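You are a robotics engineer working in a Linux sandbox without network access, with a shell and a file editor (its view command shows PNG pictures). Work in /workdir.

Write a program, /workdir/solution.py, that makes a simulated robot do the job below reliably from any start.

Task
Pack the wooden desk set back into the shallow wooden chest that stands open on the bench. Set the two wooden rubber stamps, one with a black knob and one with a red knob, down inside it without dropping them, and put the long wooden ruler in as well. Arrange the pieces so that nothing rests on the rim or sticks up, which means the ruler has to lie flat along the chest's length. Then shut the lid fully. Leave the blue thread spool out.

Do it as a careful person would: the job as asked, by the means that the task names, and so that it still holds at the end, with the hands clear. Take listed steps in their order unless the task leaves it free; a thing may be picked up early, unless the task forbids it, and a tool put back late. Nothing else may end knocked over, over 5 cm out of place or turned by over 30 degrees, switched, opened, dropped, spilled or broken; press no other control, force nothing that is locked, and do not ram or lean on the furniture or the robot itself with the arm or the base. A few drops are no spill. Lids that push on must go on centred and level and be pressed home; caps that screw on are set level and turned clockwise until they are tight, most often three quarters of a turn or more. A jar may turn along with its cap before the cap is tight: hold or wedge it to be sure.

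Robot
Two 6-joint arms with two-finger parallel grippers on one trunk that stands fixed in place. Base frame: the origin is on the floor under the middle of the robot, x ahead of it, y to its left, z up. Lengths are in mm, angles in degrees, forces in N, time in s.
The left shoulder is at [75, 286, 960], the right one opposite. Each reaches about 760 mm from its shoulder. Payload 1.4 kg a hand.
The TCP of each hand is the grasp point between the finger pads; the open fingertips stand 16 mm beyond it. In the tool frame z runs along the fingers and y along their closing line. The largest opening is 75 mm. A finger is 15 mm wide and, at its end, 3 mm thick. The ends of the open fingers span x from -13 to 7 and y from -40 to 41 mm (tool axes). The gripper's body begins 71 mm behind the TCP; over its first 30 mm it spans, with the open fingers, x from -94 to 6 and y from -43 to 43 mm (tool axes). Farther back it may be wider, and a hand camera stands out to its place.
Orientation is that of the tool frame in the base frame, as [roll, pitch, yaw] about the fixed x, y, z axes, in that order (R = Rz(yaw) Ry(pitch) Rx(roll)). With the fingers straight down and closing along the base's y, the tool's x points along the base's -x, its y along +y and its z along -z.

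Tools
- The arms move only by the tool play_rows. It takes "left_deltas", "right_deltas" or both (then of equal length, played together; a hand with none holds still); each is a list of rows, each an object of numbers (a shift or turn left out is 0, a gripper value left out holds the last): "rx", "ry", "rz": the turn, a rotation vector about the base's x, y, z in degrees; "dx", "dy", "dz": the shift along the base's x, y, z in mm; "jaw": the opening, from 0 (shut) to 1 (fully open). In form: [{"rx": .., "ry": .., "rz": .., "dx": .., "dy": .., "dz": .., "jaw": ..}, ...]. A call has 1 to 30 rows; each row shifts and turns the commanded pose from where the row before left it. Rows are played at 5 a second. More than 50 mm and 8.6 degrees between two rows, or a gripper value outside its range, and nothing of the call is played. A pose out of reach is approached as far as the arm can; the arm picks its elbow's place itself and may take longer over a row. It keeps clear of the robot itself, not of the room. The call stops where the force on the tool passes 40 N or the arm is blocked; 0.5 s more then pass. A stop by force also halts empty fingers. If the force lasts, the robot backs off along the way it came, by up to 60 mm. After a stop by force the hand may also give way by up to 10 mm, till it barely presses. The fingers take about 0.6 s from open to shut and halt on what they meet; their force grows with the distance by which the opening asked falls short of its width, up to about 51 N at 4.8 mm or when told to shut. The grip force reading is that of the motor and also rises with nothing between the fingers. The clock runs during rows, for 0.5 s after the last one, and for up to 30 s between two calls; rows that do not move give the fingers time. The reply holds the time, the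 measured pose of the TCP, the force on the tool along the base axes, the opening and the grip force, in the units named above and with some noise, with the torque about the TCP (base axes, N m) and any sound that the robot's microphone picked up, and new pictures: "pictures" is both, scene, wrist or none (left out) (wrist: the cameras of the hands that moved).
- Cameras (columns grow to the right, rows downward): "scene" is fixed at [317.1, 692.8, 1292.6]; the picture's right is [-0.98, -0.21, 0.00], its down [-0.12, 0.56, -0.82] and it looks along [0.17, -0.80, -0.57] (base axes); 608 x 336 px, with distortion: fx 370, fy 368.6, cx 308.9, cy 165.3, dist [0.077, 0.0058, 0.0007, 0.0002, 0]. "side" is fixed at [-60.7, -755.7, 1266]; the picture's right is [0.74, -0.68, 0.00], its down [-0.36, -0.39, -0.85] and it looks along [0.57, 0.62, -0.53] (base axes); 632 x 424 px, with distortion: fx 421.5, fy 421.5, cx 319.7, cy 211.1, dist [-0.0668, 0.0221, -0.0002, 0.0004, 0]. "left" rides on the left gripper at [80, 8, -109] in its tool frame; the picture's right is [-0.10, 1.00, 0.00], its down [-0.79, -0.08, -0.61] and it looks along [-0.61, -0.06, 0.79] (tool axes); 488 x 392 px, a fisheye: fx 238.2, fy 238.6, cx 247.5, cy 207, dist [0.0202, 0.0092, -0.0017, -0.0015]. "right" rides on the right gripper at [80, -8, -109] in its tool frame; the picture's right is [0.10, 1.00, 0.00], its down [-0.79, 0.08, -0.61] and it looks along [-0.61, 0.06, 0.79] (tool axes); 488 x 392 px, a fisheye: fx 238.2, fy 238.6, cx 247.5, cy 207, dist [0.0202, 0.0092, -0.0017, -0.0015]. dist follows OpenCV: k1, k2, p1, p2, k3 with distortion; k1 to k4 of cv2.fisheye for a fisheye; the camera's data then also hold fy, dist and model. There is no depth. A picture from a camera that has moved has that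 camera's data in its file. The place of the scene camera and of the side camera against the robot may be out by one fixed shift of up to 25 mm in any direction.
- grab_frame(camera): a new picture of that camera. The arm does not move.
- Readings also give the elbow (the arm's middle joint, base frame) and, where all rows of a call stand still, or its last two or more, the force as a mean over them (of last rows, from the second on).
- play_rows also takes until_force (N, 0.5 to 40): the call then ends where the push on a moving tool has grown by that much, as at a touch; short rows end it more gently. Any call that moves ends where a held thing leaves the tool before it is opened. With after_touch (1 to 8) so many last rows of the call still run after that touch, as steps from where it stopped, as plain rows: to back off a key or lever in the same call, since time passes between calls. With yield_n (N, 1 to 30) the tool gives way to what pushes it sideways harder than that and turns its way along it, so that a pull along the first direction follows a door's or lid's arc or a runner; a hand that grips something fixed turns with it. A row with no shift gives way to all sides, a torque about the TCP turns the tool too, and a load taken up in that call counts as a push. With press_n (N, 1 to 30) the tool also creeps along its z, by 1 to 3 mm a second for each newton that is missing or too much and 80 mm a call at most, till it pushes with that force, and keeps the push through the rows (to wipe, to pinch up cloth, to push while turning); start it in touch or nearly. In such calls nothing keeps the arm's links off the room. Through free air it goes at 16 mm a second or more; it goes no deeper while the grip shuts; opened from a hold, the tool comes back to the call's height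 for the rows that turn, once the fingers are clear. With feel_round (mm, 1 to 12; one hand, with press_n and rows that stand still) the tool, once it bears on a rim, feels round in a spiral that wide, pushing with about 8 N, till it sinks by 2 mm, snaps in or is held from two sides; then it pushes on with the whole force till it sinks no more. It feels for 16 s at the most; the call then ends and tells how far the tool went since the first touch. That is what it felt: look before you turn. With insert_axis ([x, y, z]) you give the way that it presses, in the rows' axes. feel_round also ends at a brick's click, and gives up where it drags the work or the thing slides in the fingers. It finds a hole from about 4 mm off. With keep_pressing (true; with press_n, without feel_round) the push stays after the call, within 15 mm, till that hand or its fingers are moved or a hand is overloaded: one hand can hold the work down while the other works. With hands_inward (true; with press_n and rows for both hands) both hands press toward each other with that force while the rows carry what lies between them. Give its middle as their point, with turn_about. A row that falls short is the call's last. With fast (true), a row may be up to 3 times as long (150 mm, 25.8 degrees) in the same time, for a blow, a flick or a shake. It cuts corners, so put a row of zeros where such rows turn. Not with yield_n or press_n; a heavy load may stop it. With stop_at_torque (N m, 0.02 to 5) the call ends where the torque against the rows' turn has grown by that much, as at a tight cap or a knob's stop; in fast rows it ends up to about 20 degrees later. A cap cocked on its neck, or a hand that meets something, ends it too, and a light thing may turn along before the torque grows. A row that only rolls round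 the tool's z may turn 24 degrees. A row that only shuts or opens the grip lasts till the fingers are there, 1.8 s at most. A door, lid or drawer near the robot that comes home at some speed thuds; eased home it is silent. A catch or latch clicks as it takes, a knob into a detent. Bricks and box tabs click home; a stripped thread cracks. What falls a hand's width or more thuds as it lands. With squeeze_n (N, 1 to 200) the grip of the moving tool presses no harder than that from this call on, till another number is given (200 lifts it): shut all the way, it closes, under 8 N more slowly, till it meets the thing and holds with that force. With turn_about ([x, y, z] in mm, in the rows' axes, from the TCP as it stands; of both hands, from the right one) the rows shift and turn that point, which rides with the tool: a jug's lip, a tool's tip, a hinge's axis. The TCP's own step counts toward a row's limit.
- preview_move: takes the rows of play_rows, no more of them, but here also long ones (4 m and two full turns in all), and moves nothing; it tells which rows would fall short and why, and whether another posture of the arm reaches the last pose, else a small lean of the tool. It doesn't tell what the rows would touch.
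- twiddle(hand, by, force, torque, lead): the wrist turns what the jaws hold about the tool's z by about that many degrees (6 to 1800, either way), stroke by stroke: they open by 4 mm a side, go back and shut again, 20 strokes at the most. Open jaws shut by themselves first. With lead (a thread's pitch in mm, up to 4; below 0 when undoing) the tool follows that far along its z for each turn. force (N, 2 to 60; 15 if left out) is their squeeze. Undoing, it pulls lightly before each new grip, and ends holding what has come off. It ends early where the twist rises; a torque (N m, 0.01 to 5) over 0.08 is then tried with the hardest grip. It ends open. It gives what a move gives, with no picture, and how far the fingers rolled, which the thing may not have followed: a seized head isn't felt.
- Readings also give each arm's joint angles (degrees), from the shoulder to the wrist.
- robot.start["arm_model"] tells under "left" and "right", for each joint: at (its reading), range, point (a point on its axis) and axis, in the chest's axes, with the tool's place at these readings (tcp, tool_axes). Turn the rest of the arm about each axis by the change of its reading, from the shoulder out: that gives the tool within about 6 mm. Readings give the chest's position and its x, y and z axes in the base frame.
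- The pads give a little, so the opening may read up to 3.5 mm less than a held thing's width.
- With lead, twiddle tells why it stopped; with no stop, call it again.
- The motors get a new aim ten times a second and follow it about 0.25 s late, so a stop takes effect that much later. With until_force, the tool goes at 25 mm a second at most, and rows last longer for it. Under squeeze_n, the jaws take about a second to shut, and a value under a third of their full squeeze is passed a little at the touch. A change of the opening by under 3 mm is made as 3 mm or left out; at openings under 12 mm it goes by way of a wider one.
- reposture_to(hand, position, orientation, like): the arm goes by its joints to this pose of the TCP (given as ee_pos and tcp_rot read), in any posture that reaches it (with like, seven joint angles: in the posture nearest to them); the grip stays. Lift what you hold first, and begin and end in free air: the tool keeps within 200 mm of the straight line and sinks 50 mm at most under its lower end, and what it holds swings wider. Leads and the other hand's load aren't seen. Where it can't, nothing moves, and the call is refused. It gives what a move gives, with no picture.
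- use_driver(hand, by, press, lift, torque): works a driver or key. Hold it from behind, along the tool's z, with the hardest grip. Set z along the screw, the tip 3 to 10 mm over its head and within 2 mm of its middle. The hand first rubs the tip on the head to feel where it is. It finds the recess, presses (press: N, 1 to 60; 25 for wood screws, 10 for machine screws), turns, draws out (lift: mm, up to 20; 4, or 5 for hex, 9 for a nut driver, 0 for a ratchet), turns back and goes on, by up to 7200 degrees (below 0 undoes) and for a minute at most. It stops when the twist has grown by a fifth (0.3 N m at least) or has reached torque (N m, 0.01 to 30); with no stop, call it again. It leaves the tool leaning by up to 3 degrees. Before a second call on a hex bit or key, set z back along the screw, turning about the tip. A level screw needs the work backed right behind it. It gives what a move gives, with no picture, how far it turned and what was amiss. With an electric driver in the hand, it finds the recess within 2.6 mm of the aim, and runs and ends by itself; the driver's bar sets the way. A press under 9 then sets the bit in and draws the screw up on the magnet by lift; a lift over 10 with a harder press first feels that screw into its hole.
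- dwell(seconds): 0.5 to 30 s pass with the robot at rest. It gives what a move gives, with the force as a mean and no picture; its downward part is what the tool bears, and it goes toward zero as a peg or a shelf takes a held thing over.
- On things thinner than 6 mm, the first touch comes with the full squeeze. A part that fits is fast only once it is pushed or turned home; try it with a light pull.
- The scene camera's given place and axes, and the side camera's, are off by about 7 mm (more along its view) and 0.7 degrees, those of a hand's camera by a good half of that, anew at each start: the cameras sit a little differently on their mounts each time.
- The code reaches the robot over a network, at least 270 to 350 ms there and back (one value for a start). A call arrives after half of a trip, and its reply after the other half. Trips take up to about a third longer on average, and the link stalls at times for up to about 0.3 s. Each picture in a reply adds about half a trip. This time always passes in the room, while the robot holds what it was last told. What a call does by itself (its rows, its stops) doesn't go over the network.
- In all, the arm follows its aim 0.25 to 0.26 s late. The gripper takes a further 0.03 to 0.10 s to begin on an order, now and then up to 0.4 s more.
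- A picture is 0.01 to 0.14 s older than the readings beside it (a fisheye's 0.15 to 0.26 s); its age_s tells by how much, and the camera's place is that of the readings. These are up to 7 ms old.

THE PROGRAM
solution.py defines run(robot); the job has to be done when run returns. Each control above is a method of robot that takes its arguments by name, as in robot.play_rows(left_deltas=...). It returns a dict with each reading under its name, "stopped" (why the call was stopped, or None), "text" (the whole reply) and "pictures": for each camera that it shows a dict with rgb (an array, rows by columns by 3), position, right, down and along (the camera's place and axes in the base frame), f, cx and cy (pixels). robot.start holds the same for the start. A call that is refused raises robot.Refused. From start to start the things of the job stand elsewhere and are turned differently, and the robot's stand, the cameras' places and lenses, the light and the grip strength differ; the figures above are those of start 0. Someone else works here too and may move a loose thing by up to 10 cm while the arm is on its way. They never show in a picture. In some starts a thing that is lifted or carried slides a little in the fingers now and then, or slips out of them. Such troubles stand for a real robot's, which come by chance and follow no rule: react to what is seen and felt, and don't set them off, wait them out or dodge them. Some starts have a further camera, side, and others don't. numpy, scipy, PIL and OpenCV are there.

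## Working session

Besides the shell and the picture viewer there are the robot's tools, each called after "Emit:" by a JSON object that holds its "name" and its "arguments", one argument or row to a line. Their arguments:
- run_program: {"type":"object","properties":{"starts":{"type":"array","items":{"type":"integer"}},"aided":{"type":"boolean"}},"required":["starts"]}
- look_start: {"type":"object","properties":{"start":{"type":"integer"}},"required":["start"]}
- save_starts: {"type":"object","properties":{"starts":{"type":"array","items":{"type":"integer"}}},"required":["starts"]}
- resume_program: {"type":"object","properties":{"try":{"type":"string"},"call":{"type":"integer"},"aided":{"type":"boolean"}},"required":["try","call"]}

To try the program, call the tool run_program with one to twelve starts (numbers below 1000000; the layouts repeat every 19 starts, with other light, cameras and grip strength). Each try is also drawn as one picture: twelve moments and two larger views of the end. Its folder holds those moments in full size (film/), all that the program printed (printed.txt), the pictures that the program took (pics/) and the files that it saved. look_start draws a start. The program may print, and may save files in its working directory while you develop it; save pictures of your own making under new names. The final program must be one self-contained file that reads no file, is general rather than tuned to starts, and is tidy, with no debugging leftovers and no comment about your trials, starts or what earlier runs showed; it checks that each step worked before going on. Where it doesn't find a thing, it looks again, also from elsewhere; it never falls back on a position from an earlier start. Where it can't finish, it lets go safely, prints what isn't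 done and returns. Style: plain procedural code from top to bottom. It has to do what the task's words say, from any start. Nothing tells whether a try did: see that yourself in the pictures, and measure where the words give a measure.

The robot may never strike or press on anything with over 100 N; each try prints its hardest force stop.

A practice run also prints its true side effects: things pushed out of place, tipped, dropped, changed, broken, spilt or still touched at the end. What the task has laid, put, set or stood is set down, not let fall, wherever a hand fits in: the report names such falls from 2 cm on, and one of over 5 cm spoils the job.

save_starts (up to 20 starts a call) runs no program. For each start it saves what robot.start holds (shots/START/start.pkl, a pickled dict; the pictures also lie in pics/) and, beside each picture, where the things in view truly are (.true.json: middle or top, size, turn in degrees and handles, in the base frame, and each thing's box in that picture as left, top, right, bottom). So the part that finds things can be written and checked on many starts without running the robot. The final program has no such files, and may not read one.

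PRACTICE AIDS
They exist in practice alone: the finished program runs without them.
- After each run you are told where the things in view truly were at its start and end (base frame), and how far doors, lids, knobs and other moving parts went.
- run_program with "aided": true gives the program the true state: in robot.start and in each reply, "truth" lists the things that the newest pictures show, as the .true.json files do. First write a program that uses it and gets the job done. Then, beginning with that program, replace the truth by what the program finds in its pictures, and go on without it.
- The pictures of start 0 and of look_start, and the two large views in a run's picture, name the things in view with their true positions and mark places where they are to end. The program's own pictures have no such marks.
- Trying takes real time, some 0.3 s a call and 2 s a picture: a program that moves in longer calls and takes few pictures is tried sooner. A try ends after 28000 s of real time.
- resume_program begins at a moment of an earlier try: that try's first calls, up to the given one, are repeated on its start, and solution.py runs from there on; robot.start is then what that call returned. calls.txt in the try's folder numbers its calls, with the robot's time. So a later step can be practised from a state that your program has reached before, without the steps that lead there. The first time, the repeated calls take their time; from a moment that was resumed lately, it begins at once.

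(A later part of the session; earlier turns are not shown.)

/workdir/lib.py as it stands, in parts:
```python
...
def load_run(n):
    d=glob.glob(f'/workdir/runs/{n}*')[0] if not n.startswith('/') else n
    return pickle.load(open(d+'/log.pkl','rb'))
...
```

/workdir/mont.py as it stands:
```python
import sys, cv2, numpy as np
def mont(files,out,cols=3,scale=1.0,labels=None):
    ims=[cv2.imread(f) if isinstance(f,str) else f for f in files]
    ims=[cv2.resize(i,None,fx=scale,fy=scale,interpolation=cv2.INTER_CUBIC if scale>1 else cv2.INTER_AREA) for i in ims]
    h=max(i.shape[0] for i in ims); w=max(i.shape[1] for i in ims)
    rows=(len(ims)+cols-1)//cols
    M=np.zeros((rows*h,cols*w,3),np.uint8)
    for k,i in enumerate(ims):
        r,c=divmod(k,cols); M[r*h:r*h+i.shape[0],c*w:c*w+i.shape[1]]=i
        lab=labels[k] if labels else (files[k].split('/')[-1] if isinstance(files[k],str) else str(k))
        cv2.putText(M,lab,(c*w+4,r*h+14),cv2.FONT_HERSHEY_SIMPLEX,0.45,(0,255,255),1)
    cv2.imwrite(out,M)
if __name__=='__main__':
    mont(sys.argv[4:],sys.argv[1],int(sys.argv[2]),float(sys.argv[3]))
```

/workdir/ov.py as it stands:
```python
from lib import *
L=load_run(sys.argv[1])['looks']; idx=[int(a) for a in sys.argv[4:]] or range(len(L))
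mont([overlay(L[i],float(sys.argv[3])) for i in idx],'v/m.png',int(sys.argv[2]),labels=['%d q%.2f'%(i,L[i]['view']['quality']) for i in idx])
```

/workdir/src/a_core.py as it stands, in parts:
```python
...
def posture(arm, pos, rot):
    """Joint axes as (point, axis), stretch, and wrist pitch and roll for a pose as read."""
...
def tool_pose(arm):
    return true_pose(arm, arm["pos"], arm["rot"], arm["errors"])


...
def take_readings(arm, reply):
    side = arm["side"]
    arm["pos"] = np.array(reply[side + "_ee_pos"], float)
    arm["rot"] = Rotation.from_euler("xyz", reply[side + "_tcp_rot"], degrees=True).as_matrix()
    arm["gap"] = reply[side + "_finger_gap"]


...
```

```bash
cd /workdir && cat > t50.py <<'E'
from lib import *
D=load_run(sys.argv[1]); a,b=int(sys.argv[2]),int(sys.argv[3]); c=D['c']; arms={}
for l in D['looks']:
    if l['n']<=b: arms[l['arm']['side']]=dict(l['arm'])
for n,(name,k,r) in list(enumerate(D['log'],1))[a-1:b]:
    side='left' if 'left_deltas' in k else 'right'; arm=arms[side]; take_readings(arm,r)
    rows=k[side+'_deltas']; cmd=np.array([[x.get(q,0) for q in('dx','dy','dz','rx','ry','rz')] for x in rows]).sum(0)
    print(n,side[0],len(rows),cmd,'at',tool_pose(arm)[0],'J',r[side+'_joint angles'],'st %.0f'%posture(arm,arm['pos'],arm['rot'])[1],'F',np.array(r[side+'_ft_force']),'elbow',np.array(r[side+'_elbow'])-c,(r['stopped'] or '')[:40])
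print(arm['errors'])
E
python3 t50.py 016_start125 109 118; python3 t50.py 016_start119 52 54;  python3 t50.py 016_start118 52 54; python3 t50.py 016_start126 29 31; python3 t50.py 014_start111 58 62; python3 ov.py 016_start125 3 1 25 26 27
```

```text
109 r 3 [ 86.5 -32.6   3.2   0.6 -11.6  -0.6] at [  70.9 -462.   182.8] J [3.9, 76.6, 0.0, 74.6, -8.5, 94.1, 2.6] st 445 F [-9.   0.1  5. ] elbow [-203.9 -465.9  565.9] 
110 r 5 [  1.8  -4.1 -98.8  -0.2  -0.3   0.1] at [  76.8 -468.6   86.4] J [3.1, 97.8, 0.0, 53.2, -8.7, 93.6, 1.8] st 485 F [-4.5  0.9  3.6] elbow [-199.1 -469.9  468.9] 
111 r 1 [0. 0. 0. 0. 0. 0.] at [  77.3 -468.4   86.9] J [3.1, 97.8, 0.0, 53.2, -8.9, 93.6, 1.8] st 485 F [0.6 0.8 1.4] elbow [-199.1 -469.9  468.9] 
112 r 4 [ -5.3   1.6 -58.1  -0.1   0.2  -0.4] at [  67.8 -468.    21.3] J [3.3, 116.6, 0.0, 28.4, -2.2, 93.7, 1.9] st 512 F [-0.7 -0.8  3.2] elbow [-224.1 -469.9  387.1] 
113 r 1 [ 4.3  1.2  7.  -0.  -0.6 -0.5] at [  83.1 -467.2   37.9] J [3.3, 114.9, 0.0, 29.2, -3.9, 94.3, 2.3] st 511 F [ 8.1  0.8 -9.4] elbow [-221.  -469.9  394.1] stopped in row 1 (right hand): the arm w
114 r 1 [0. 0. 0. 0. 0. 0.] at [  79.4 -467.7   34.8] J [3.3, 114.9, 0.0, 29.8, -3.9, 94.3, 2.3] st 511 F [ 7.4  0.6 -7.2] elbow [-221.  -469.9  394.1] 
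115 r 3 [0 0 0 0 0 0] at [  79.4 -467.7   34.8] J [3.3, 114.9, 0.0, 29.8, -3.9, 94.3, 2.3] st 511 F [ 7.3  0.6 -7.1] elbow [-221.  -469.9  394.1] 
116 r 7 [ -0.5  -0.  140.    0.   -0.    0. ] at [  92.4 -467.1  196. ] J [3.3, 77.0, 0.0, 73.6, -13.5, 94.2, 2.2] st 447 F [-7.2 -0.3  4.3] elbow [-203.1 -468.9  563.8] stopped in row 7 (right hand): the arm w
117 r 1 [0. 0. 0. 0. 0. 0.] at [  90.5 -467.1  194.4] J [3.3, 77.0, 0.0, 73.5, -12.8, 94.2, 2.2] st 447 F [-7.5 -1.   4.6] elbow [-203.1 -468.9  563.8] 
118 r 7 [-154.5   63.5   35.2   -3.9   43.6   12.5] at [ -61.7 -401.8  203.1] J [11.9, 73.7, 0.0, 63.3, 45.2, 91.3, -0.7] st 469 F [-6.5 -2.6  2.4] elbow [-211.9 -428.9  579. ] 
[   0.1    0.3    0.6   -7.1   -1.     0.9 -566.9 -195.9 -444.7   -0.2    4.1    3.     0.1   -0.1   -0.2]
52 r 15 [158.7 286.9   2.2  -0.   -1.8 103.9] at [  55.5 -163.1  181.4] J [19.7, 68.6, 0.0, 79.4, 22.0, 71.4, -59.7] st 434 F [-8.1 -2.5  3.6] elbow [-129.8 -245.1  601.1] 
53 r 4 [ -0.3   3.2 -78.9   0.   -0.    1. ] at [  56.3 -153.3  107.2] J [20.7, 82.9, 0.0, 68.5, 18.9, 71.0, -60.5] st 458 F [-8.8 -2.   6. ] elbow [-115.9 -235.1  538.2] 
54 r 1 [-1.3 -6.7 -4.6 -0.2 -0.2 -0.9] at [  58.3 -159.8  101.4] J [20.0, 83.5, 0.0, 69.0, 17.2, 71.4, -60.6] st 458 F [ 1.   0.7 -0.1] elbow [-115.1 -238.1  534.9] 
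[   0.6    0.     0.8   -0.8    1.1    0.1 -434.8  -37.2 -452.    -7.2    0.8    4.5    0.3   -0.4    0.1]
52 r 15 [162.6 280.4   4.1   4.2   0.   98.9] at [  58.1 -165.   182.4] J [22.4, 73.3, 0.0, 70.4, 26.7, 65.2, -62.6] st 454 F [-9.2 -3.6  4.8] elbow [-128.  -281.   580.9] 
53 r 4 [ -3.4   4.5 -78.9  -0.1  -0.    0.7] at [  52.8 -159.4  106.3] J [23.2, 87.2, 0.0, 60.4, 23.3, 65.1, -63.1] st 474 F [-6.  -2.8  3.6] elbow [-119.  -273.2  517.9] 
54 r 1 [0. 0. 0. 0. 0. 0.] at [  52.8 -159.4  106.4] J [23.2, 87.2, 0.0, 60.4, 23.3, 65.1, -63.1] st 474 F [-3.7 -1.1  3. ] elbow [-119.  -273.2  517.9] 
[   0.2   -0.5    0.5   -3.5   -0.2    1.6 -449.6  -89.1 -453.8   -0.5    4.9    0.    -0.2   -0.3   -0.3]
29 r 11 [161.2 167.4   1.2   1.3   0.6  75.7] at [  52.9 -164.9  180.7] J [25.6, 74.1, 0.0, 66.8, 31.6, 72.8, -60.5] st 461 F [-10.7  -5.2   5.2] elbow [-133. -267.  577.] 
30 r 4 [  2.1   4.9 -77.9   0.7  -1.1   0.6] at [  58.3 -151.6  108.5] J [26.6, 88.0, 0.0, 56.0, 26.5, 72.6, -60.6] st 481 F [-12.8  -5.4   6.5] elbow [-125.9 -257.9  514.1] 
31 r 1 [-3.3 -8.4 -5.5 -0.5  0.7 -0.6] at [  58.8 -154.7  104.2] J [26.3, 88.4, 0.0, 56.3, 25.6, 72.6, -60.8] st 481 F [-7.6 -1.9  5.8] elbow [-126.  -259.   512.1] 
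[   0.    -0.1    0.2   -1.3   -0.2    0.7 -442.1  -88.2 -453.9   -5.3   -0.8    3.8   -0.1   -0.3    0.2]
58 r 19 [163.  297.8   2.2  -6.5  -0.5 130.6] at [  61.1 -162.7  181.1] J [23.0, 65.8, 0.0, 90.7, -4.4, 64.6, -45.2] st 404 F [-4.4 -2.1  3.4] elbow [-140.1 -283.   613.1] 
59 r 4 [ -4.2   3.1 -79.1  -0.3   0.1   0.6] at [  53.8 -159.9  102.4] J [23.7, 80.4, 0.0, 81.7, -9.1, 64.7, -45.1] st 428 F [-2.9 -2.3  3.4] elbow [-123.1 -271.9  549.2] 
60 r 1 [0. 0. 0. 0. 0. 0.] at [  53.7 -159.9  102.1] J [23.7, 80.4, 0.0, 81.7, -9.1, 64.7, -45.2] st 428 F [-2.4 -1.7  3.6] elbow [-123.1 -271.9  549.2] 
61 r 2 [  1.5  -0.1 -17.5   0.2  -0.4   0. ] at [  54.2 -159.4   84.4] J [23.8, 84.1, 0.0, 78.5, -9.7, 64.7, -45.2] st 436 F [-3.2 -1.4  3.3] elbow [-120.9 -271.   531.9] 
62 r 4 [  0.1   0.1 -15.8  -0.   -0.    0. ] at [  56.5 -157.3   71.6] J [23.8, 87.1, 0.0, 75.3, -9.8, 64.6, -45.2] st 444 F [-3.8 -1.4  5.1] elbow [-120.  -270.1  517.9] 
[  -0.1    0.6    0.5    2.3   -1.     0.4 -423.   -92.4 -452.6    1.7    0.6    1.4   -0.3   -0.1    0.3]
```

View /workdir/v/m.png

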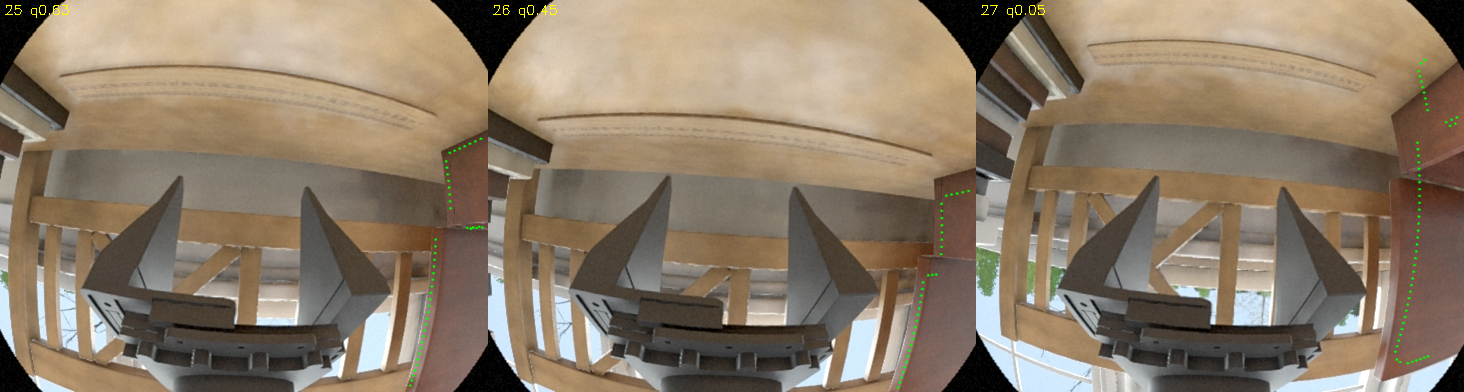

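```bash
cd /workdir && ls && wc -l src/*.py && cat src/a_core.py
```

```text
V.pkl
V2.pkl
__pycache__
base.py
build.sh
dev
dump.py
e1.py
e2.py
e3.py
e4.py
e5.py
e6.py
ed.py
fitb.py
fitg.py
fitk.py
kin.py
lib.py
mont.py
ov.py
pics
runs
search.py
search2.py
shots
show.sh
solution.py
src
src_old_014
src_old_2107
start0
t1.py
t10.py
t11.py
t12.py
t13.py
t14.py
t15.py
t16.py
t17.py
t18.py
t19.py
t2.py
t20.py
t21.py
t22.py
t23.py
t24.py
t25.py
t26.py
t27.py
t28.py
t29.py
t3.py
t30.py
t31.py
t32.py
t33.py
t4.py
t40.py
t41.py
t42.py
t43.py
t44.py
t45.py
t46.py
t47.py
t48.py
t49.py
t5.py
t50.py
t6.py
t7.py
t8.py
t9.py
trk.py
trk2.py
v
vis.py
  358 src/a_core.py
   77 src/b_find.py
  121 src/c_move.py
  197 src/d_things.py
  443 src/e_job.py
 1196 total
"""Pack two rubber stamps and a ruler into the open chest, then shut its lid.

Places are given in the chest's frame: the origin lies on the bench under the
middle of the chest, x points to the hinge, y along the chest's length, z up.
The arms' readings are some degrees off, so every picture of a hand camera is
matched to the chest's edges and corrects a model of that arm.
"""
import itertools

import cv2
import numpy as np
from scipy.spatial.transform import Rotation

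X, Y, Z = np.eye(3)

# The chest: half its outer depth and length, and the heights of rim and floor.
HALF_X, HALF_Y, WALL, RIM, FLOOR = 134.3, 235.6, 12.4, 87.0, 13.5
HINGE = np.array([137.0, 0.0, 89.0])
LID_MIDDLE, LID_HALF = np.array([-136.8, 0.0, 10.9]), np.array([135.5, 237.0, 10.0])
LID_OPEN = 92.0

# The arm's links, an easy stretch from shoulder to wrist, and how far beyond that the arm can go.
UPPER_ARM, FOREARM, WRIST_LINK, STRETCH, OVERSTRETCH = 264.0, 252.3, 74.0, 503.0, 12.0
WRIST_IN_TOOL = np.array([-43.9, 0.0, -166.5])
FULL_GAP, TIP = 75.0, 16.0

# The front edge of the plate that carries the arms, in the robot's base frame.
TABLE_EDGE, TABLE_HEIGHT = 140.0, 880.0

# The model of an arm's errors: six joint offsets, the chest's place, and the
# shift and turn of the camera on its mount. These are their spreads.
ERROR_SPREAD = np.array([4, .5, .5, 3, 3, 3, 40, 40, 40, 3.5, 3.5, 3.5, .4, .4, .4])
VIEW_SPREAD = np.array([1.2, 1.2, 1.2, .2, .2, .2])

# Widths in pixels of the searches for the chest's edges, and the shares of edges that make a match.
SEARCHES = ((8, 5, 3, 2, 1.5, 1), (4, 3, 2, 1.5, 1), (2, 1.5, 1))
FAIR_MATCH, GOOD_MATCH = 0.5, 0.62

# A stamp, the ruler, the spool, and the height at which a hand and its load clear them and the rim.
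KNOB_HEIGHT, KNOB_RADIUS, STAMP_HEIGHT = 60.0, 13.7, 75.0
KNOB_SHAPE = ((20, 8.0), (38, 6.5), (59.5, 14.0), (71.5, 11.0), (74.5, 5.0))
RULER_LENGTH, RULER_WIDTH, SPOOL_HEIGHT = 312.0, 34.0, 44.0
CLEAR_HEIGHT = 175.0
COLOURS = ("black", "red")

# How far from a camera the things can be told apart, and where the hands look for them.
SIGHT = 420.0
CHEST_LOOKOUTS = (("right", 20, -100), ("left", 20, 60), ("left", -60, -40), ("right", -70, -130), ("left", -70, 130))
BENCH_LOOKOUTS = (("right", -60, -400), ("right", 20, -500), ("right", 20, -330), ("right", -130, -450),
                  ("left", -20, 380))

# Openings for taking a stamp and the ruler, and how far the soft arm is sent into the bench.
STAMP_GAP, RULER_GAP, PRESS = 56.0, 54.0, 12.0

# The stamps end along the hinge side, the ruler along the front with room at its end.
# On a relay spot one hand leaves a stamp for the other.
STAMP_SPOTS = ((55, -160), (55, -70), (55, 70), (55, 160))
RELAY_SPOTS = ((-60, -160), (-60, -135), (-45, -110), (-45, -70))
END_ROOM = 12.0

# Leans of the fingers on a knob, and holds on the ruler as distance from its middle and lean.
STAMP_LEANS = (20, 28, 35, 42)
RULER_HOLDS = ((40, 5), (60, 10), (80, 15), (100, 20), (100, 25), (100, 30))

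# Beside the chest: how far the hands may go along the bench, and where the ruler is drawn to.
BENCH_HALF, WORK_END, DRAG_Y = 165.0, -675.0, -402.0

# How deep the lid's edge lies between the fingers, and with how much play.
BITE, SLACK = 22.0, 13.0


# ------------------------------------------------------------------ geometry

def turn(vector):
    return Rotation.from_rotvec(vector, degrees=True).as_matrix()


def turn_vector(matrix):
    return Rotation.from_matrix(matrix).as_rotvec(degrees=True)


def unit(vectors):
    return vectors / (np.linalg.norm(vectors, axis=-1, keepdims=True) + 1e-12)


def pointing(yaw, lean, roll=0.0):
    """Tool axes for fingers that lean out of the vertical toward the heading yaw."""
    return turn(yaw * Z) @ turn(roll * X) @ turn(-lean * Y) @ np.diag([-1.0, 1.0, -1.0])


def chest_boxes():
    """Four walls, the floor and the open lid, each as (middle, half size, axes)."""
    level = np.eye(3)
    boxes = []
    for s in (-1, 1):
        boxes.append(([s * (HALF_X - WALL / 2), 0, RIM / 2], [WALL / 2, HALF_Y, RIM / 2], level))
        boxes.append(([0, s * (HALF_Y - WALL / 2), RIM / 2], [HALF_X, WALL / 2, RIM / 2], level))
    boxes.append(([0, 0, FLOOR / 2], [HALF_X, HALF_Y, FLOOR / 2], level))
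    boxes.append((HINGE + turn(LID_OPEN * Y) @ LID_MIDDLE, LID_HALF, turn(LID_OPEN * Y)))
    return boxes


def first_hit(origin, rays, boxes):
    """How far each ray runs till it meets a box, and which box that is (-1: none)."""
    nearest, which = np.full(len(rays), 1e6), np.full(len(rays), -1)
    for i, (middle, half, axes) in enumerate(boxes):
        start, way = (origin - middle) @ axes, rays @ axes + 1e-12
        low, high = (-np.array(half) - start) / way, (half - start) / way
        enter, leave = np.minimum(low, high).max(1), np.maximum(low, high).min(1)
        hit = (enter <= leave) & (enter > 0) & (enter < nearest)
        nearest[hit], which[hit] = enter[hit], i
    return nearest, which


# ------------------------------------------------------------------ arm model

def posture(arm, pos, rot):
    """Joint axes as (point, axis), stretch, and wrist pitch and roll for a pose as read."""
    wrist = pos + rot @ WRIST_IN_TOOL
    out = unit((wrist - arm["base"]) * [1, 1, 0])
    across = np.cross(Z, out)
    last_link = unit(rot[:, 2] - across * (across @ rot[:, 2]))
    shoulder, joint4 = arm["base"] + 20 * out, wrist - WRIST_LINK * last_link
    stretch = np.linalg.norm(joint4 - shoulder)
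    cosine = (UPPER_ARM ** 2 + stretch ** 2 - FOREARM ** 2) / (2 * UPPER_ARM * stretch)
    bend = np.degrees(np.arccos(np.clip(cosine, -1, 1)))
    elbow = shoulder + UPPER_ARM * turn(-bend * across) @ unit(joint4 - shoulder)
    fore, axis5 = unit(joint4 - elbow), np.cross(across, last_link)
    pitch = np.degrees(np.arctan2(np.cross(fore, last_link) @ across, fore @ last_link)) - 13.7
    roll = np.degrees(np.arctan2(np.cross(axis5, rot[:, 0]) @ rot[:, 2], axis5 @ rot[:, 0]))
    axes = [(arm["base"], Z), (shoulder, across), (elbow, across), (joint4, across),
            (wrist, axis5), (wrist, rot[:, 2])]
    return axes, stretch, pitch, roll


def true_pose(arm, pos, rot, errors):
    """The pose in the chest's frame for a pose as read."""
    for (point, axis), offset in zip(posture(arm, pos, rot)[0][::-1], errors[5::-1]):
        joint = turn(offset * axis)
        pos, rot = point + joint @ (pos - point), joint @ rot
    return pos + errors[6:9], rot


def read_pose(arm, pos, rot):
    """The pose as read that truly brings the tool to this pose in the chest's frame."""
    heading = turn(-arm["errors"][0] * Z)
    aim_pos = arm["base"] + heading @ (pos - arm["errors"][6:9] - arm["base"])
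    aim_rot = heading @ rot
    for _ in range(4):
        got_pos, got_rot = true_pose(arm, aim_pos, aim_rot, arm["errors"])
        aim_pos, aim_rot = aim_pos + heading @ (pos - got_pos), aim_rot @ got_rot.T @ rot
    return aim_pos, aim_rot


def strain(arm, pos, rot):
    """How far a pose lies beyond what the arm does with ease; below 0 it is reachable."""
    axes, stretch, pitch, roll = posture(arm, *read_pose(arm, pos, rot))
    forearm = np.linspace(axes[2][0], axes[3][0], 12)
    to_table = np.hypot((forearm[:, 0] - TABLE_EDGE).clip(0), (np.abs(forearm[:, 2] - TABLE_HEIGHT) - 20).clip(0))
    return max(stretch - STRETCH, 2.4 * (abs(pitch) - 83), 2.4 * (abs(roll) - 113),
               70 - to_table.min(), 95 - to_table[-1])


def tool_pose(arm):
    return true_pose(arm, arm["pos"], arm["rot"], arm["errors"])


def mounted(arm, errors):
    """The camera's place and axes in the tool frame."""
    return arm["mount"][0] + errors[9:12], turn(errors[12:15]) @ arm["mount"][1]


def camera_pose(arm, errors):
    pos, rot = true_pose(arm, arm["pos"], arm["rot"], errors)
    place, axes = mounted(arm, errors)
    return pos + rot @ place, rot @ axes


def take_readings(arm, reply):
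    side = arm["side"]
    arm["pos"] = np.array(reply[side + "_ee_pos"], float)
    arm["rot"] = Rotation.from_euler("xyz", reply[side + "_tcp_rot"], degrees=True).as_matrix()
    arm["gap"] = reply[side + "_finger_gap"]


def new_arm(robot, side):
    start = robot.start
    base = np.array(start["arm_model"][side]["point"][0]) * [1, 1, 0] + start["chest position"]
    arm = {"robot": robot, "side": side, "base": base, "tips_found": False,
           "errors": np.zeros(15), "doubt": np.diag(ERROR_SPREAD ** 2)}
    take_readings(arm, start)
    picture = start["pictures"][side]
    axes = np.array([picture["right"], picture["down"], picture["along"]]).T
    arm["mount"] = ((picture["position"] - arm["pos"]) @ arm["rot"],
                    turn(turn_vector(arm["rot"].T @ axes)))
    return arm


# ------------------------------------------------------------------ pictures

def project(picture, camera, points):
    """Pixels of points in a fisheye picture."""
    local = (points - camera[0]) @ camera[1]
    off_axis = np.hypot(local[..., 0], local[..., 1]) + 1e-9
    angle = np.arctan2(off_axis, local[..., 2])
    scale = angle * np.polyval([*picture["dist"][::-1], 1], angle ** 2) / off_axis
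    return (local[..., :2] * scale[..., None] * [picture["f"], picture["fy"]]
            + [picture["cx"], picture["cy"]])


def pixel_rays(picture, camera, pixels):
    flat = (pixels - [picture["cx"], picture["cy"]]) / [picture["f"], picture["fy"]]
    angle = radius = np.linalg.norm(flat, axis=-1, keepdims=True)
    for _ in range(5):
        angle = radius / np.polyval([*picture["dist"][::-1], 1], angle ** 2)
    return np.concatenate([np.sin(angle) * unit(flat), np.cos(angle)], -1) @ camera[1].T


def sample(image, pixels):
    """Values of an image at a two-dimensional array of pixels; 0 outside it."""
    return cv2.remap(image, pixels.astype(np.float32), None, cv2.INTER_LINEAR)


def hand_outline(gap):
    """Corner points of the two fingers and of the gripper's body, in the tool frame."""
    sections = ((TIP, -3, 4, 2.5), (0, -13, 6, 4.5), (-15, -22, 7, 10), (-45, -50, 7, 23), (-71, -80, 7, 27))
    fingers = [[(x, s * y, z) for z, back, front, thick in sections for x in (back, front)
                for y in (gap / 2, gap / 2 + thick)] for s in (-1, 1)]
    body = list(itertools.product((-94, 8), (-43, 43), (-66, -130)))
    return [np.array(part, float) for part in (*fingers, body)]


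def free_pixels(arm, picture):
    """1 where the picture shows the room, 0 on the hand itself and outside the lens."""
    free = np.zeros(picture["rgb"].shape[:2], np.uint8)
    cv2.circle(free, (round(picture["cx"]), round(picture["cy"])), 258, 1, -1)
    for part in hand_outline(arm["gap"]):
        pixels = project(picture, mounted(arm, arm["errors"]), part)
        cv2.fillConvexPoly(free, cv2.convexHull(pixels.astype(np.int32)), 0)
    return cv2.erode(free, np.ones((9, 9), np.uint8), borderValue=0).astype(np.float32)


def edge_points():
    """Points along the edges of chest and lid, with the edges' directions."""
    outer = ([0, 0, RIM / 2], [HALF_X, HALF_Y, RIM / 2], np.eye(3))
    hollow = ([0, 0, (RIM + FLOOR) / 2], [HALF_X - WALL, HALF_Y - WALL, (RIM - FLOOR) / 2], np.eye(3))
    points, ways = [], []
    for middle, half, axes in (outer, hollow, chest_boxes()[-1]):
        for k, s, t in itertools.product(range(3), (-1, 1), (-1, 1)):
            for along in np.linspace(-1, 1, int(half[k] / 4) + 2)[1:-1]:
                points.append(middle + axes @ (np.roll([along, s, t], k) * half))
                ways.append(axes[:, k])
    points, ways = np.array(points), np.array(ways)
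    off_hinge = np.linalg.norm((points - HINGE) * [1, 0, 1], axis=1) > 20
    return points[off_hinge], ways[off_hinge]


OUTSIDE, WOOD, VELVET, RIM_TOP = range(4)


def visible_edges(view, camera):
    """Edge points in sight: points, pixels, normals and the surfaces on both sides."""
    points, ways = edge_points()
    boxes = chest_boxes()
    pixels = project(view, camera, points)
    normals = unit(project(view, camera, points + ways) - pixels)[:, ::-1] * [1, -1]
    sides = []
    for s in (-0.7, 0.7):
        rays = pixel_rays(view, camera, pixels + s * normals)
        far, box = first_hit(camera[0], rays, boxes)
        on_top = first_hit(camera[0] + 0.05 * Z, rays, boxes)[0] > far + 0.045
        sides.append(np.select([box < 0, box == 4, on_top], [OUTSIDE, VELVET, RIM_TOP], WOOD))
    hidden_by = (np.linalg.norm(points - camera[0], axis=1)
                 - first_hit(camera[0], unit(points - camera[0]), boxes)[0])
    keep = (hidden_by < 1.5) & (sides[0] != sides[1]) & (sample(view["free"], pixels[None])[0] > 0.5)
    normals *= np.sign(sides[1] - sides[0])[:, None]
    return points[keep], pixels[keep], normals[keep], np.minimum(*sides)[keep], np.maximum(*sides)[keep]


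def colour_steps(view, pixels, normals, first, second, reach):
    """Places and strengths of the steps in colour that each edge point could belong to."""
    offsets = np.arange(-reach, reach + 0.1, 0.5)
    line = pixels[:, None] + offsets[:, None] * normals[:, None]
    along = normals[:, None, ::-1] * [1, -1]
    colour = sum(sample(view["colour"], line + k * along) for k in range(-2, 3)) / 5
    before, after = (colour[:, :-4] + colour[:, 1:-3]) / 2, (colour[:, 3:-1] + colour[:, 4:]) / 2
    change = (after - before) / ((before + after).mean(2, keepdims=True) / 2 + 15)
    size = np.linalg.norm(change, axis=2)
    red, green, blue = np.log((after + 8) / (before + 8)).transpose(2, 0, 1)
    first, second = first[:, None], second[:, None]
    step = np.select(
        [(first == OUTSIDE) & (second == RIM_TOP), first == OUTSIDE, second == VELVET],
        [size * np.where(red > green, 1, 0.5), size * np.clip((red - green) / 0.05, 0, 1),
         size * np.clip((blue - red) / 0.05, 0, 1)],
        np.maximum(change.sum(2) / np.sqrt(3), 0))
    step *= sample(view["free"], line[:, 2:-2]) > 0.5
    a, b, c = step[:, :-2], step[:, 1:-1], step[:, 2:]
    peak = (b >= a) & (b > c)
    places = offsets[3:-3] + peak * 0.25 * (a - c) / np.minimum(a - 2 * b + c, -1e-9)
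    return places, peak * b ** 2 / (b ** 2 + 0.15 ** 2)


def nudged(camera, change):
    return camera[0] + change[:3], turn(change[3:]) @ camera[1]


def match_chest(view, camera, doubt, widths):
    """Moves a camera pose of the given doubt till the chest's edges fit the picture.

    Returns the change, the information that the picture holds, and the share of edges found.
    """
    change, prior = np.zeros(6), np.linalg.inv(doubt)
    for width in widths:
        points, pixels, normals, first, second = visible_edges(view, nudged(camera, change))
        if len(points) < 30:
            return change, np.zeros((6, 6)), 0.0
        places, strengths = colour_steps(view, pixels, normals, first, second, int(3 * width) + 5)
        slopes = np.stack([((project(view, nudged(camera, change + 0.01 * e), points) - pixels)
                            * normals).sum(1) / 0.01 for e in np.eye(6)], 1)
        begin = change
        for spread in width * np.array([1, 1, .85, .7, .7, .6, .6]):
            misses = places - (slopes @ (change - begin))[:, None]
            pulls = strengths * np.exp(-0.5 * (misses / spread) ** 2)
            total = pulls.sum(1) + 1e-9
            found = total / (total + 0.15)
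            weighted = slopes.T * found / (8 * spread ** 2)
            information = weighted @ slopes
            change = change + np.linalg.solve(
                information + prior, weighted @ ((pulls * misses).sum(1) / total) - prior @ change)
    return change, information, found.mean()


def calibrated(arm, view, widths):
    """The arm with its error model corrected by this view, and how well the chest matched."""
    camera = camera_pose(arm, arm["errors"])
    slopes = []
    for e in np.eye(15):
        place, axes = camera_pose(arm, arm["errors"] + 0.01 * e)
        slopes.append(np.r_[place - camera[0], turn_vector(axes @ camera[1].T)] / 0.01)
    slopes = np.array(slopes).T
    link = arm["doubt"] @ slopes.T
    doubt = slopes @ link + np.diag(VIEW_SPREAD ** 2)
    change, information, quality = match_chest(view, camera, doubt, widths)
    errors = arm["errors"] + link @ np.linalg.solve(doubt, change)
    shrink = link @ information @ np.linalg.solve(np.eye(6) + doubt @ information, link.T)
    better = {**arm, "errors": errors, "doubt": arm["doubt"] - (shrink + shrink.T) / 2}
    return better, quality


def new_view(arm, picture):
    return {**picture, "colour": picture["rgb"].astype(np.float32), "free": free_pixels(arm, picture), "quality": 0.0}


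def hand_grey(arm, view):
    """The colour of the grey gripper, as a measure of the camera's colour cast."""
    body = np.array([[(6, y, z) for y in range(-30, 31, 4) for z in range(-70, -100, -4)]], float)
    grey = np.median(sample(view["colour"], project(view, mounted(arm, arm["errors"]), body))[0], 0)
    return grey / grey.mean()
```

```bash
cd /workdir && cat src/b_find.py src/c_move.py
```

```text
def colour_logs(arm, view, blur):
    """Logarithms of red, green and blue, freed of the camera's colour cast."""
    colour = cv2.GaussianBlur(view["colour"], (0, 0), blur) / hand_grey(arm, view)
    return np.log(colour + 4).astype(np.float32).transpose(2, 0, 1)


def on_level(camera, rays, height):
    return camera[0] + rays * ((height - camera[0][2]) / np.minimum(rays[..., 2:], -0.05))


def find_chest(arm, view):
    """Starts the arm's model anew from the chest's purple lining, if the edges then match better."""
    red, green, blue = colour_logs(arm, view, 2)
    purple = ((red - green > 0.12) & (blue - green > -0.03) & (view["free"] > 0)).astype(np.uint8)
    count, labels, stats, _ = cv2.connectedComponentsWithStats(
        cv2.morphologyEx(purple, cv2.MORPH_OPEN, np.ones((5, 5))))
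    if count < 2 or stats[1:, 4].max() < 1500:
        return
    rows, columns = 3 * np.array(np.nonzero(view["free"][::3, ::3]))
    seen = labels[rows, columns] == 1 + stats[1:, 4].argmax()
    pixels = np.c_[columns, rows]

    guess = {**arm, "errors": np.r_[np.zeros(9), arm["errors"][9:]], "doubt": arm["doubt"].copy()}
    guess["doubt"][:9], guess["doubt"][:, :9] = 0, 0
    guess["doubt"][:9, :9] = np.diag(ERROR_SPREAD[:9] ** 2)
    camera = camera_pose(guess, guess["errors"])
    guess["errors"][6:9] = -camera[0] - 600 * pixel_rays(view, camera, pixels[seen].mean(0))
    for _ in range(8):
        camera = camera_pose(guess, guess["errors"])
        rays = pixel_rays(view, camera, pixels)
        expected = first_hit(camera[0], rays, chest_boxes())[1] == 4
        if expected.sum() < 20:
            return
        got, want = (on_level(camera, rays[part], FLOOR) for part in (seen, expected))
        spreads = [np.cov(patch[:, :2].T) for patch in (got, want)]
        angles = [np.degrees(np.arctan2(2 * s[0, 1], s[1, 1] - s[0, 0])) / 2 for s in spreads]
        scale = (np.linalg.det(spreads[1]) / np.linalg.det(spreads[0])) ** 0.25
        place = want.mean(0) + turn((angles[0] - angles[1]) * Z) @ (camera[0] - got.mean(0)) * scale
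        guess["errors"][0] += angles[0] - angles[1]
        guess["errors"][6:9] += place - camera_pose(guess, guess["errors"])[0]

    tries = [calibrated(guess, view, widths)
             for widths in ((8, 5, 3, 2, 1.5, 1), (5, 3, 3, 2, 1.5, 1), (3, 3, 2, 2, 1.5, 1))]
    rough = max(tries, key=lambda result: result[1])[0]
    better, quality = calibrated({**rough, "doubt": guess["doubt"]}, view, SEARCHES[-1])
    if quality > max(FAIR_MATCH, view["quality"] + 0.1):
        arm.update(errors=better["errors"], doubt=0.9 * better["doubt"] + 0.1 * guess["doubt"])
        view.update(quality=quality, camera=camera_pose(arm, arm["errors"]))


def find_fingertips(arm, view):
    """Corrects the camera's mount by where the two grey fingertips show; True if both do."""
    red, green, _ = colour_logs(arm, view, 0.7)
    grey = np.clip(0.2 - (red - green), 0, 0.2)
    window = np.dstack(np.meshgrid(np.arange(-96, 96), np.arange(-75, 117))) / 3
    tips, misses = [], []
    for finger in hand_outline(arm["gap"])[:2]:
        corners = project(view, mounted(arm, arm["errors"]), finger)
        pixel = corners[:4].mean(0)
        shape = np.zeros((96, 96), np.float32)
        for piece in (corners[:8], corners[4:12]):
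            cv2.fillConvexPoly(shape, cv2.convexHull(np.rint((piece - pixel) * 3 + [48, 27]).astype(np.int32)), 1)
        match = cv2.matchTemplate(sample(grey, pixel + window), shape, cv2.TM_CCOEFF_NORMED)
        _, likeness, _, best = cv2.minMaxLoc(match)
        if likeness < 0.8:
            return False
        tips.append(finger[:4].mean(0))
        misses += [(best[0] - 48) / 3, (best[1] - 48) / 3]
    now = project(view, mounted(arm, arm["errors"]), np.array(tips))
    slopes = np.array([(project(view, mounted(arm, arm["errors"] + 0.01 * e), np.array(tips)) - now).ravel() / 0.01
                       for e in np.eye(15)]).T
    gain = arm["doubt"] @ slopes.T @ np.linalg.inv(slopes @ arm["doubt"] @ slopes.T + 0.8 * np.eye(4))
    arm["errors"] = arm["errors"] + gain @ misses
    arm["doubt"] = arm["doubt"] - gain @ slopes @ arm["doubt"]
    return True


# ------------------------------------------------------------------ moving

class Unfinished(Exception):
    """A step of the job could not be done."""


def play(arm, rows, **options):
    """Plays the rows and returns the last reply; it ends early if the robot stops."""
    for first in range(0, len(rows), 30):
        reply = arm["robot"].play_rows(**{arm["side"] + "_deltas": rows[first:first + 30]}, **options)
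        take_readings(arm, reply)
        if reply["stopped"]:
            break
    return reply


def rows_through(arm, poses, pace):
    """Rows that lead from the pose as it now reads through poses in the chest's frame."""
    rows, pos, rot = [], arm["pos"], arm["rot"]
    for pose in poses:
        next_pos, next_rot = read_pose(arm, *pose)
        step = np.r_[next_pos - pos, turn_vector(next_rot @ rot.T)]
        count = int(max(np.linalg.norm(step[:3]) / pace, np.linalg.norm(step[3:]) / min(pace / 3, 7))) + 1
        rows += [dict(zip(("dx", "dy", "dz", "rx", "ry", "rz"), (step / count).tolist()))] * count
        pos, rot = next_pos, next_rot
    return rows


def move(arm, pos, rot, pace=35):
    """One straight move; False if the robot stopped on the way."""
    return not play(arm, rows_through(arm, [(pos, rot)], pace))["stopped"]


def miss(arm, pos, rot):
    """How far the tool is from a pose; a degree counts as two millimetres."""
    now_pos, now_rot = tool_pose(arm)
    return max(np.linalg.norm(now_pos - pos), 2 * np.linalg.norm(turn_vector(now_rot @ rot.T)))


def go(arm, pos, rot, within=2.0, pace=35):
    """Moves through free air and makes up for the soft joints; True if the pose is reached."""
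    for _ in range(6):
        if miss(arm, pos, rot) < within:
            return True
        if not move(arm, pos, rot, pace) or miss(arm, pos, rot) > 35:
            return False
    return miss(arm, pos, rot) < 3 * within


def shift(arm, way, pace=20):
    pos, rot = tool_pose(arm)
    return move(arm, pos + way, rot, pace)


def rise(arm):
    """Lifts the hand to a height at which it and its load clear everything."""
    height = tool_pose(arm)[0][2]
    return height > CLEAR_HEIGHT - 8 or shift(arm, (CLEAR_HEIGHT - height) * Z)


def travel(arm, pos, rot, within=6.0):
    """Goes up, across and down to a pose; True if it is reached."""
    over = np.r_[pos[:2], max(pos[2], CLEAR_HEIGHT)]
    return rise(arm) and go(arm, over, rot, 15) and go(arm, pos, rot, within, 20)


def set_jaw(arm, gap, rows=2, squeeze=25):
    gaps = np.linspace(arm["gap"], gap, rows + 1)[1:].clip(0, FULL_GAP)
    play(arm, [{"jaw": g / FULL_GAP} for g in gaps.tolist()], squeeze_n=squeeze)


def park(arm):
    """Takes the hand up and back to its own side."""
    side = np.sign(arm["base"][1])
    pos, rot = true_pose(arm, arm["base"] + [220, 30 * side, 20], pointing(0, 0), arm["errors"])
    if miss(arm, pos, rot) > 40:
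        rise(arm)
        go(arm, pos, rot, 20, 45)


def look(arm):
    """A picture of the hand's camera, which also corrects the arm's model."""
    reply = play(arm, [{"dx": 0.0}], pictures="wrist")
    view = new_view(arm, reply["pictures"][arm["side"]])
    if not arm["tips_found"] and arm["gap"] > FULL_GAP - 2:
        arm["tips_found"] = find_fingertips(arm, view)
    better, view["quality"] = max((calibrated(arm, view, widths) for widths in SEARCHES),
                                  key=lambda result: result[1])
    if view["quality"] > FAIR_MATCH:
        arm.update(better)
    view["camera"] = camera_pose(arm, arm["errors"])
    return view


def hand_points(gap):
    """Points all over the fingers, the gripper's body, the wrist and the camera, in the tool frame."""
    wrist = list(itertools.product((-90, 2), (-42, 42), (-130, -240)))
    camera = list(itertools.product((68, 106), (-27, 27), (-102, -138)))
    shares = np.linspace(0, 1, 9)[:, None, None, None]
    points = np.concatenate([(shares * part[:, None] + (1 - shares) * part).reshape(-1, 3)
                             for part in map(np.array, (*hand_outline(gap), wrist, camera))])
    return points[np.unique(np.rint(points / 5), axis=0, return_index=True)[1]]


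def clearance(points, boxes):
    return min(np.linalg.norm(np.maximum(np.abs((points - middle) @ axes) - half, 0), axis=1).min()
               for middle, half, axes in boxes)


def risk(arm, pos, rot, hand, boxes, allowance=0.0):
    """Grows as the hand's room or the arm's reach to spare at a pose runs out; infinite without either."""
    spare = OVERSTRETCH - strain(arm, pos, rot) - allowance
    room = min(spare, clearance(pos + hand @ rot.T, boxes), 25) if spare > 1 else 0
    return 100 / room if room > 1 else np.inf


def heading_to(arm, pos):
    way = pos - true_pose(arm, arm["base"], pointing(0, 0), arm["errors"] * (np.arange(15) > 5))[0]
    return np.degrees(np.arctan2(way[1], way[0]))
```

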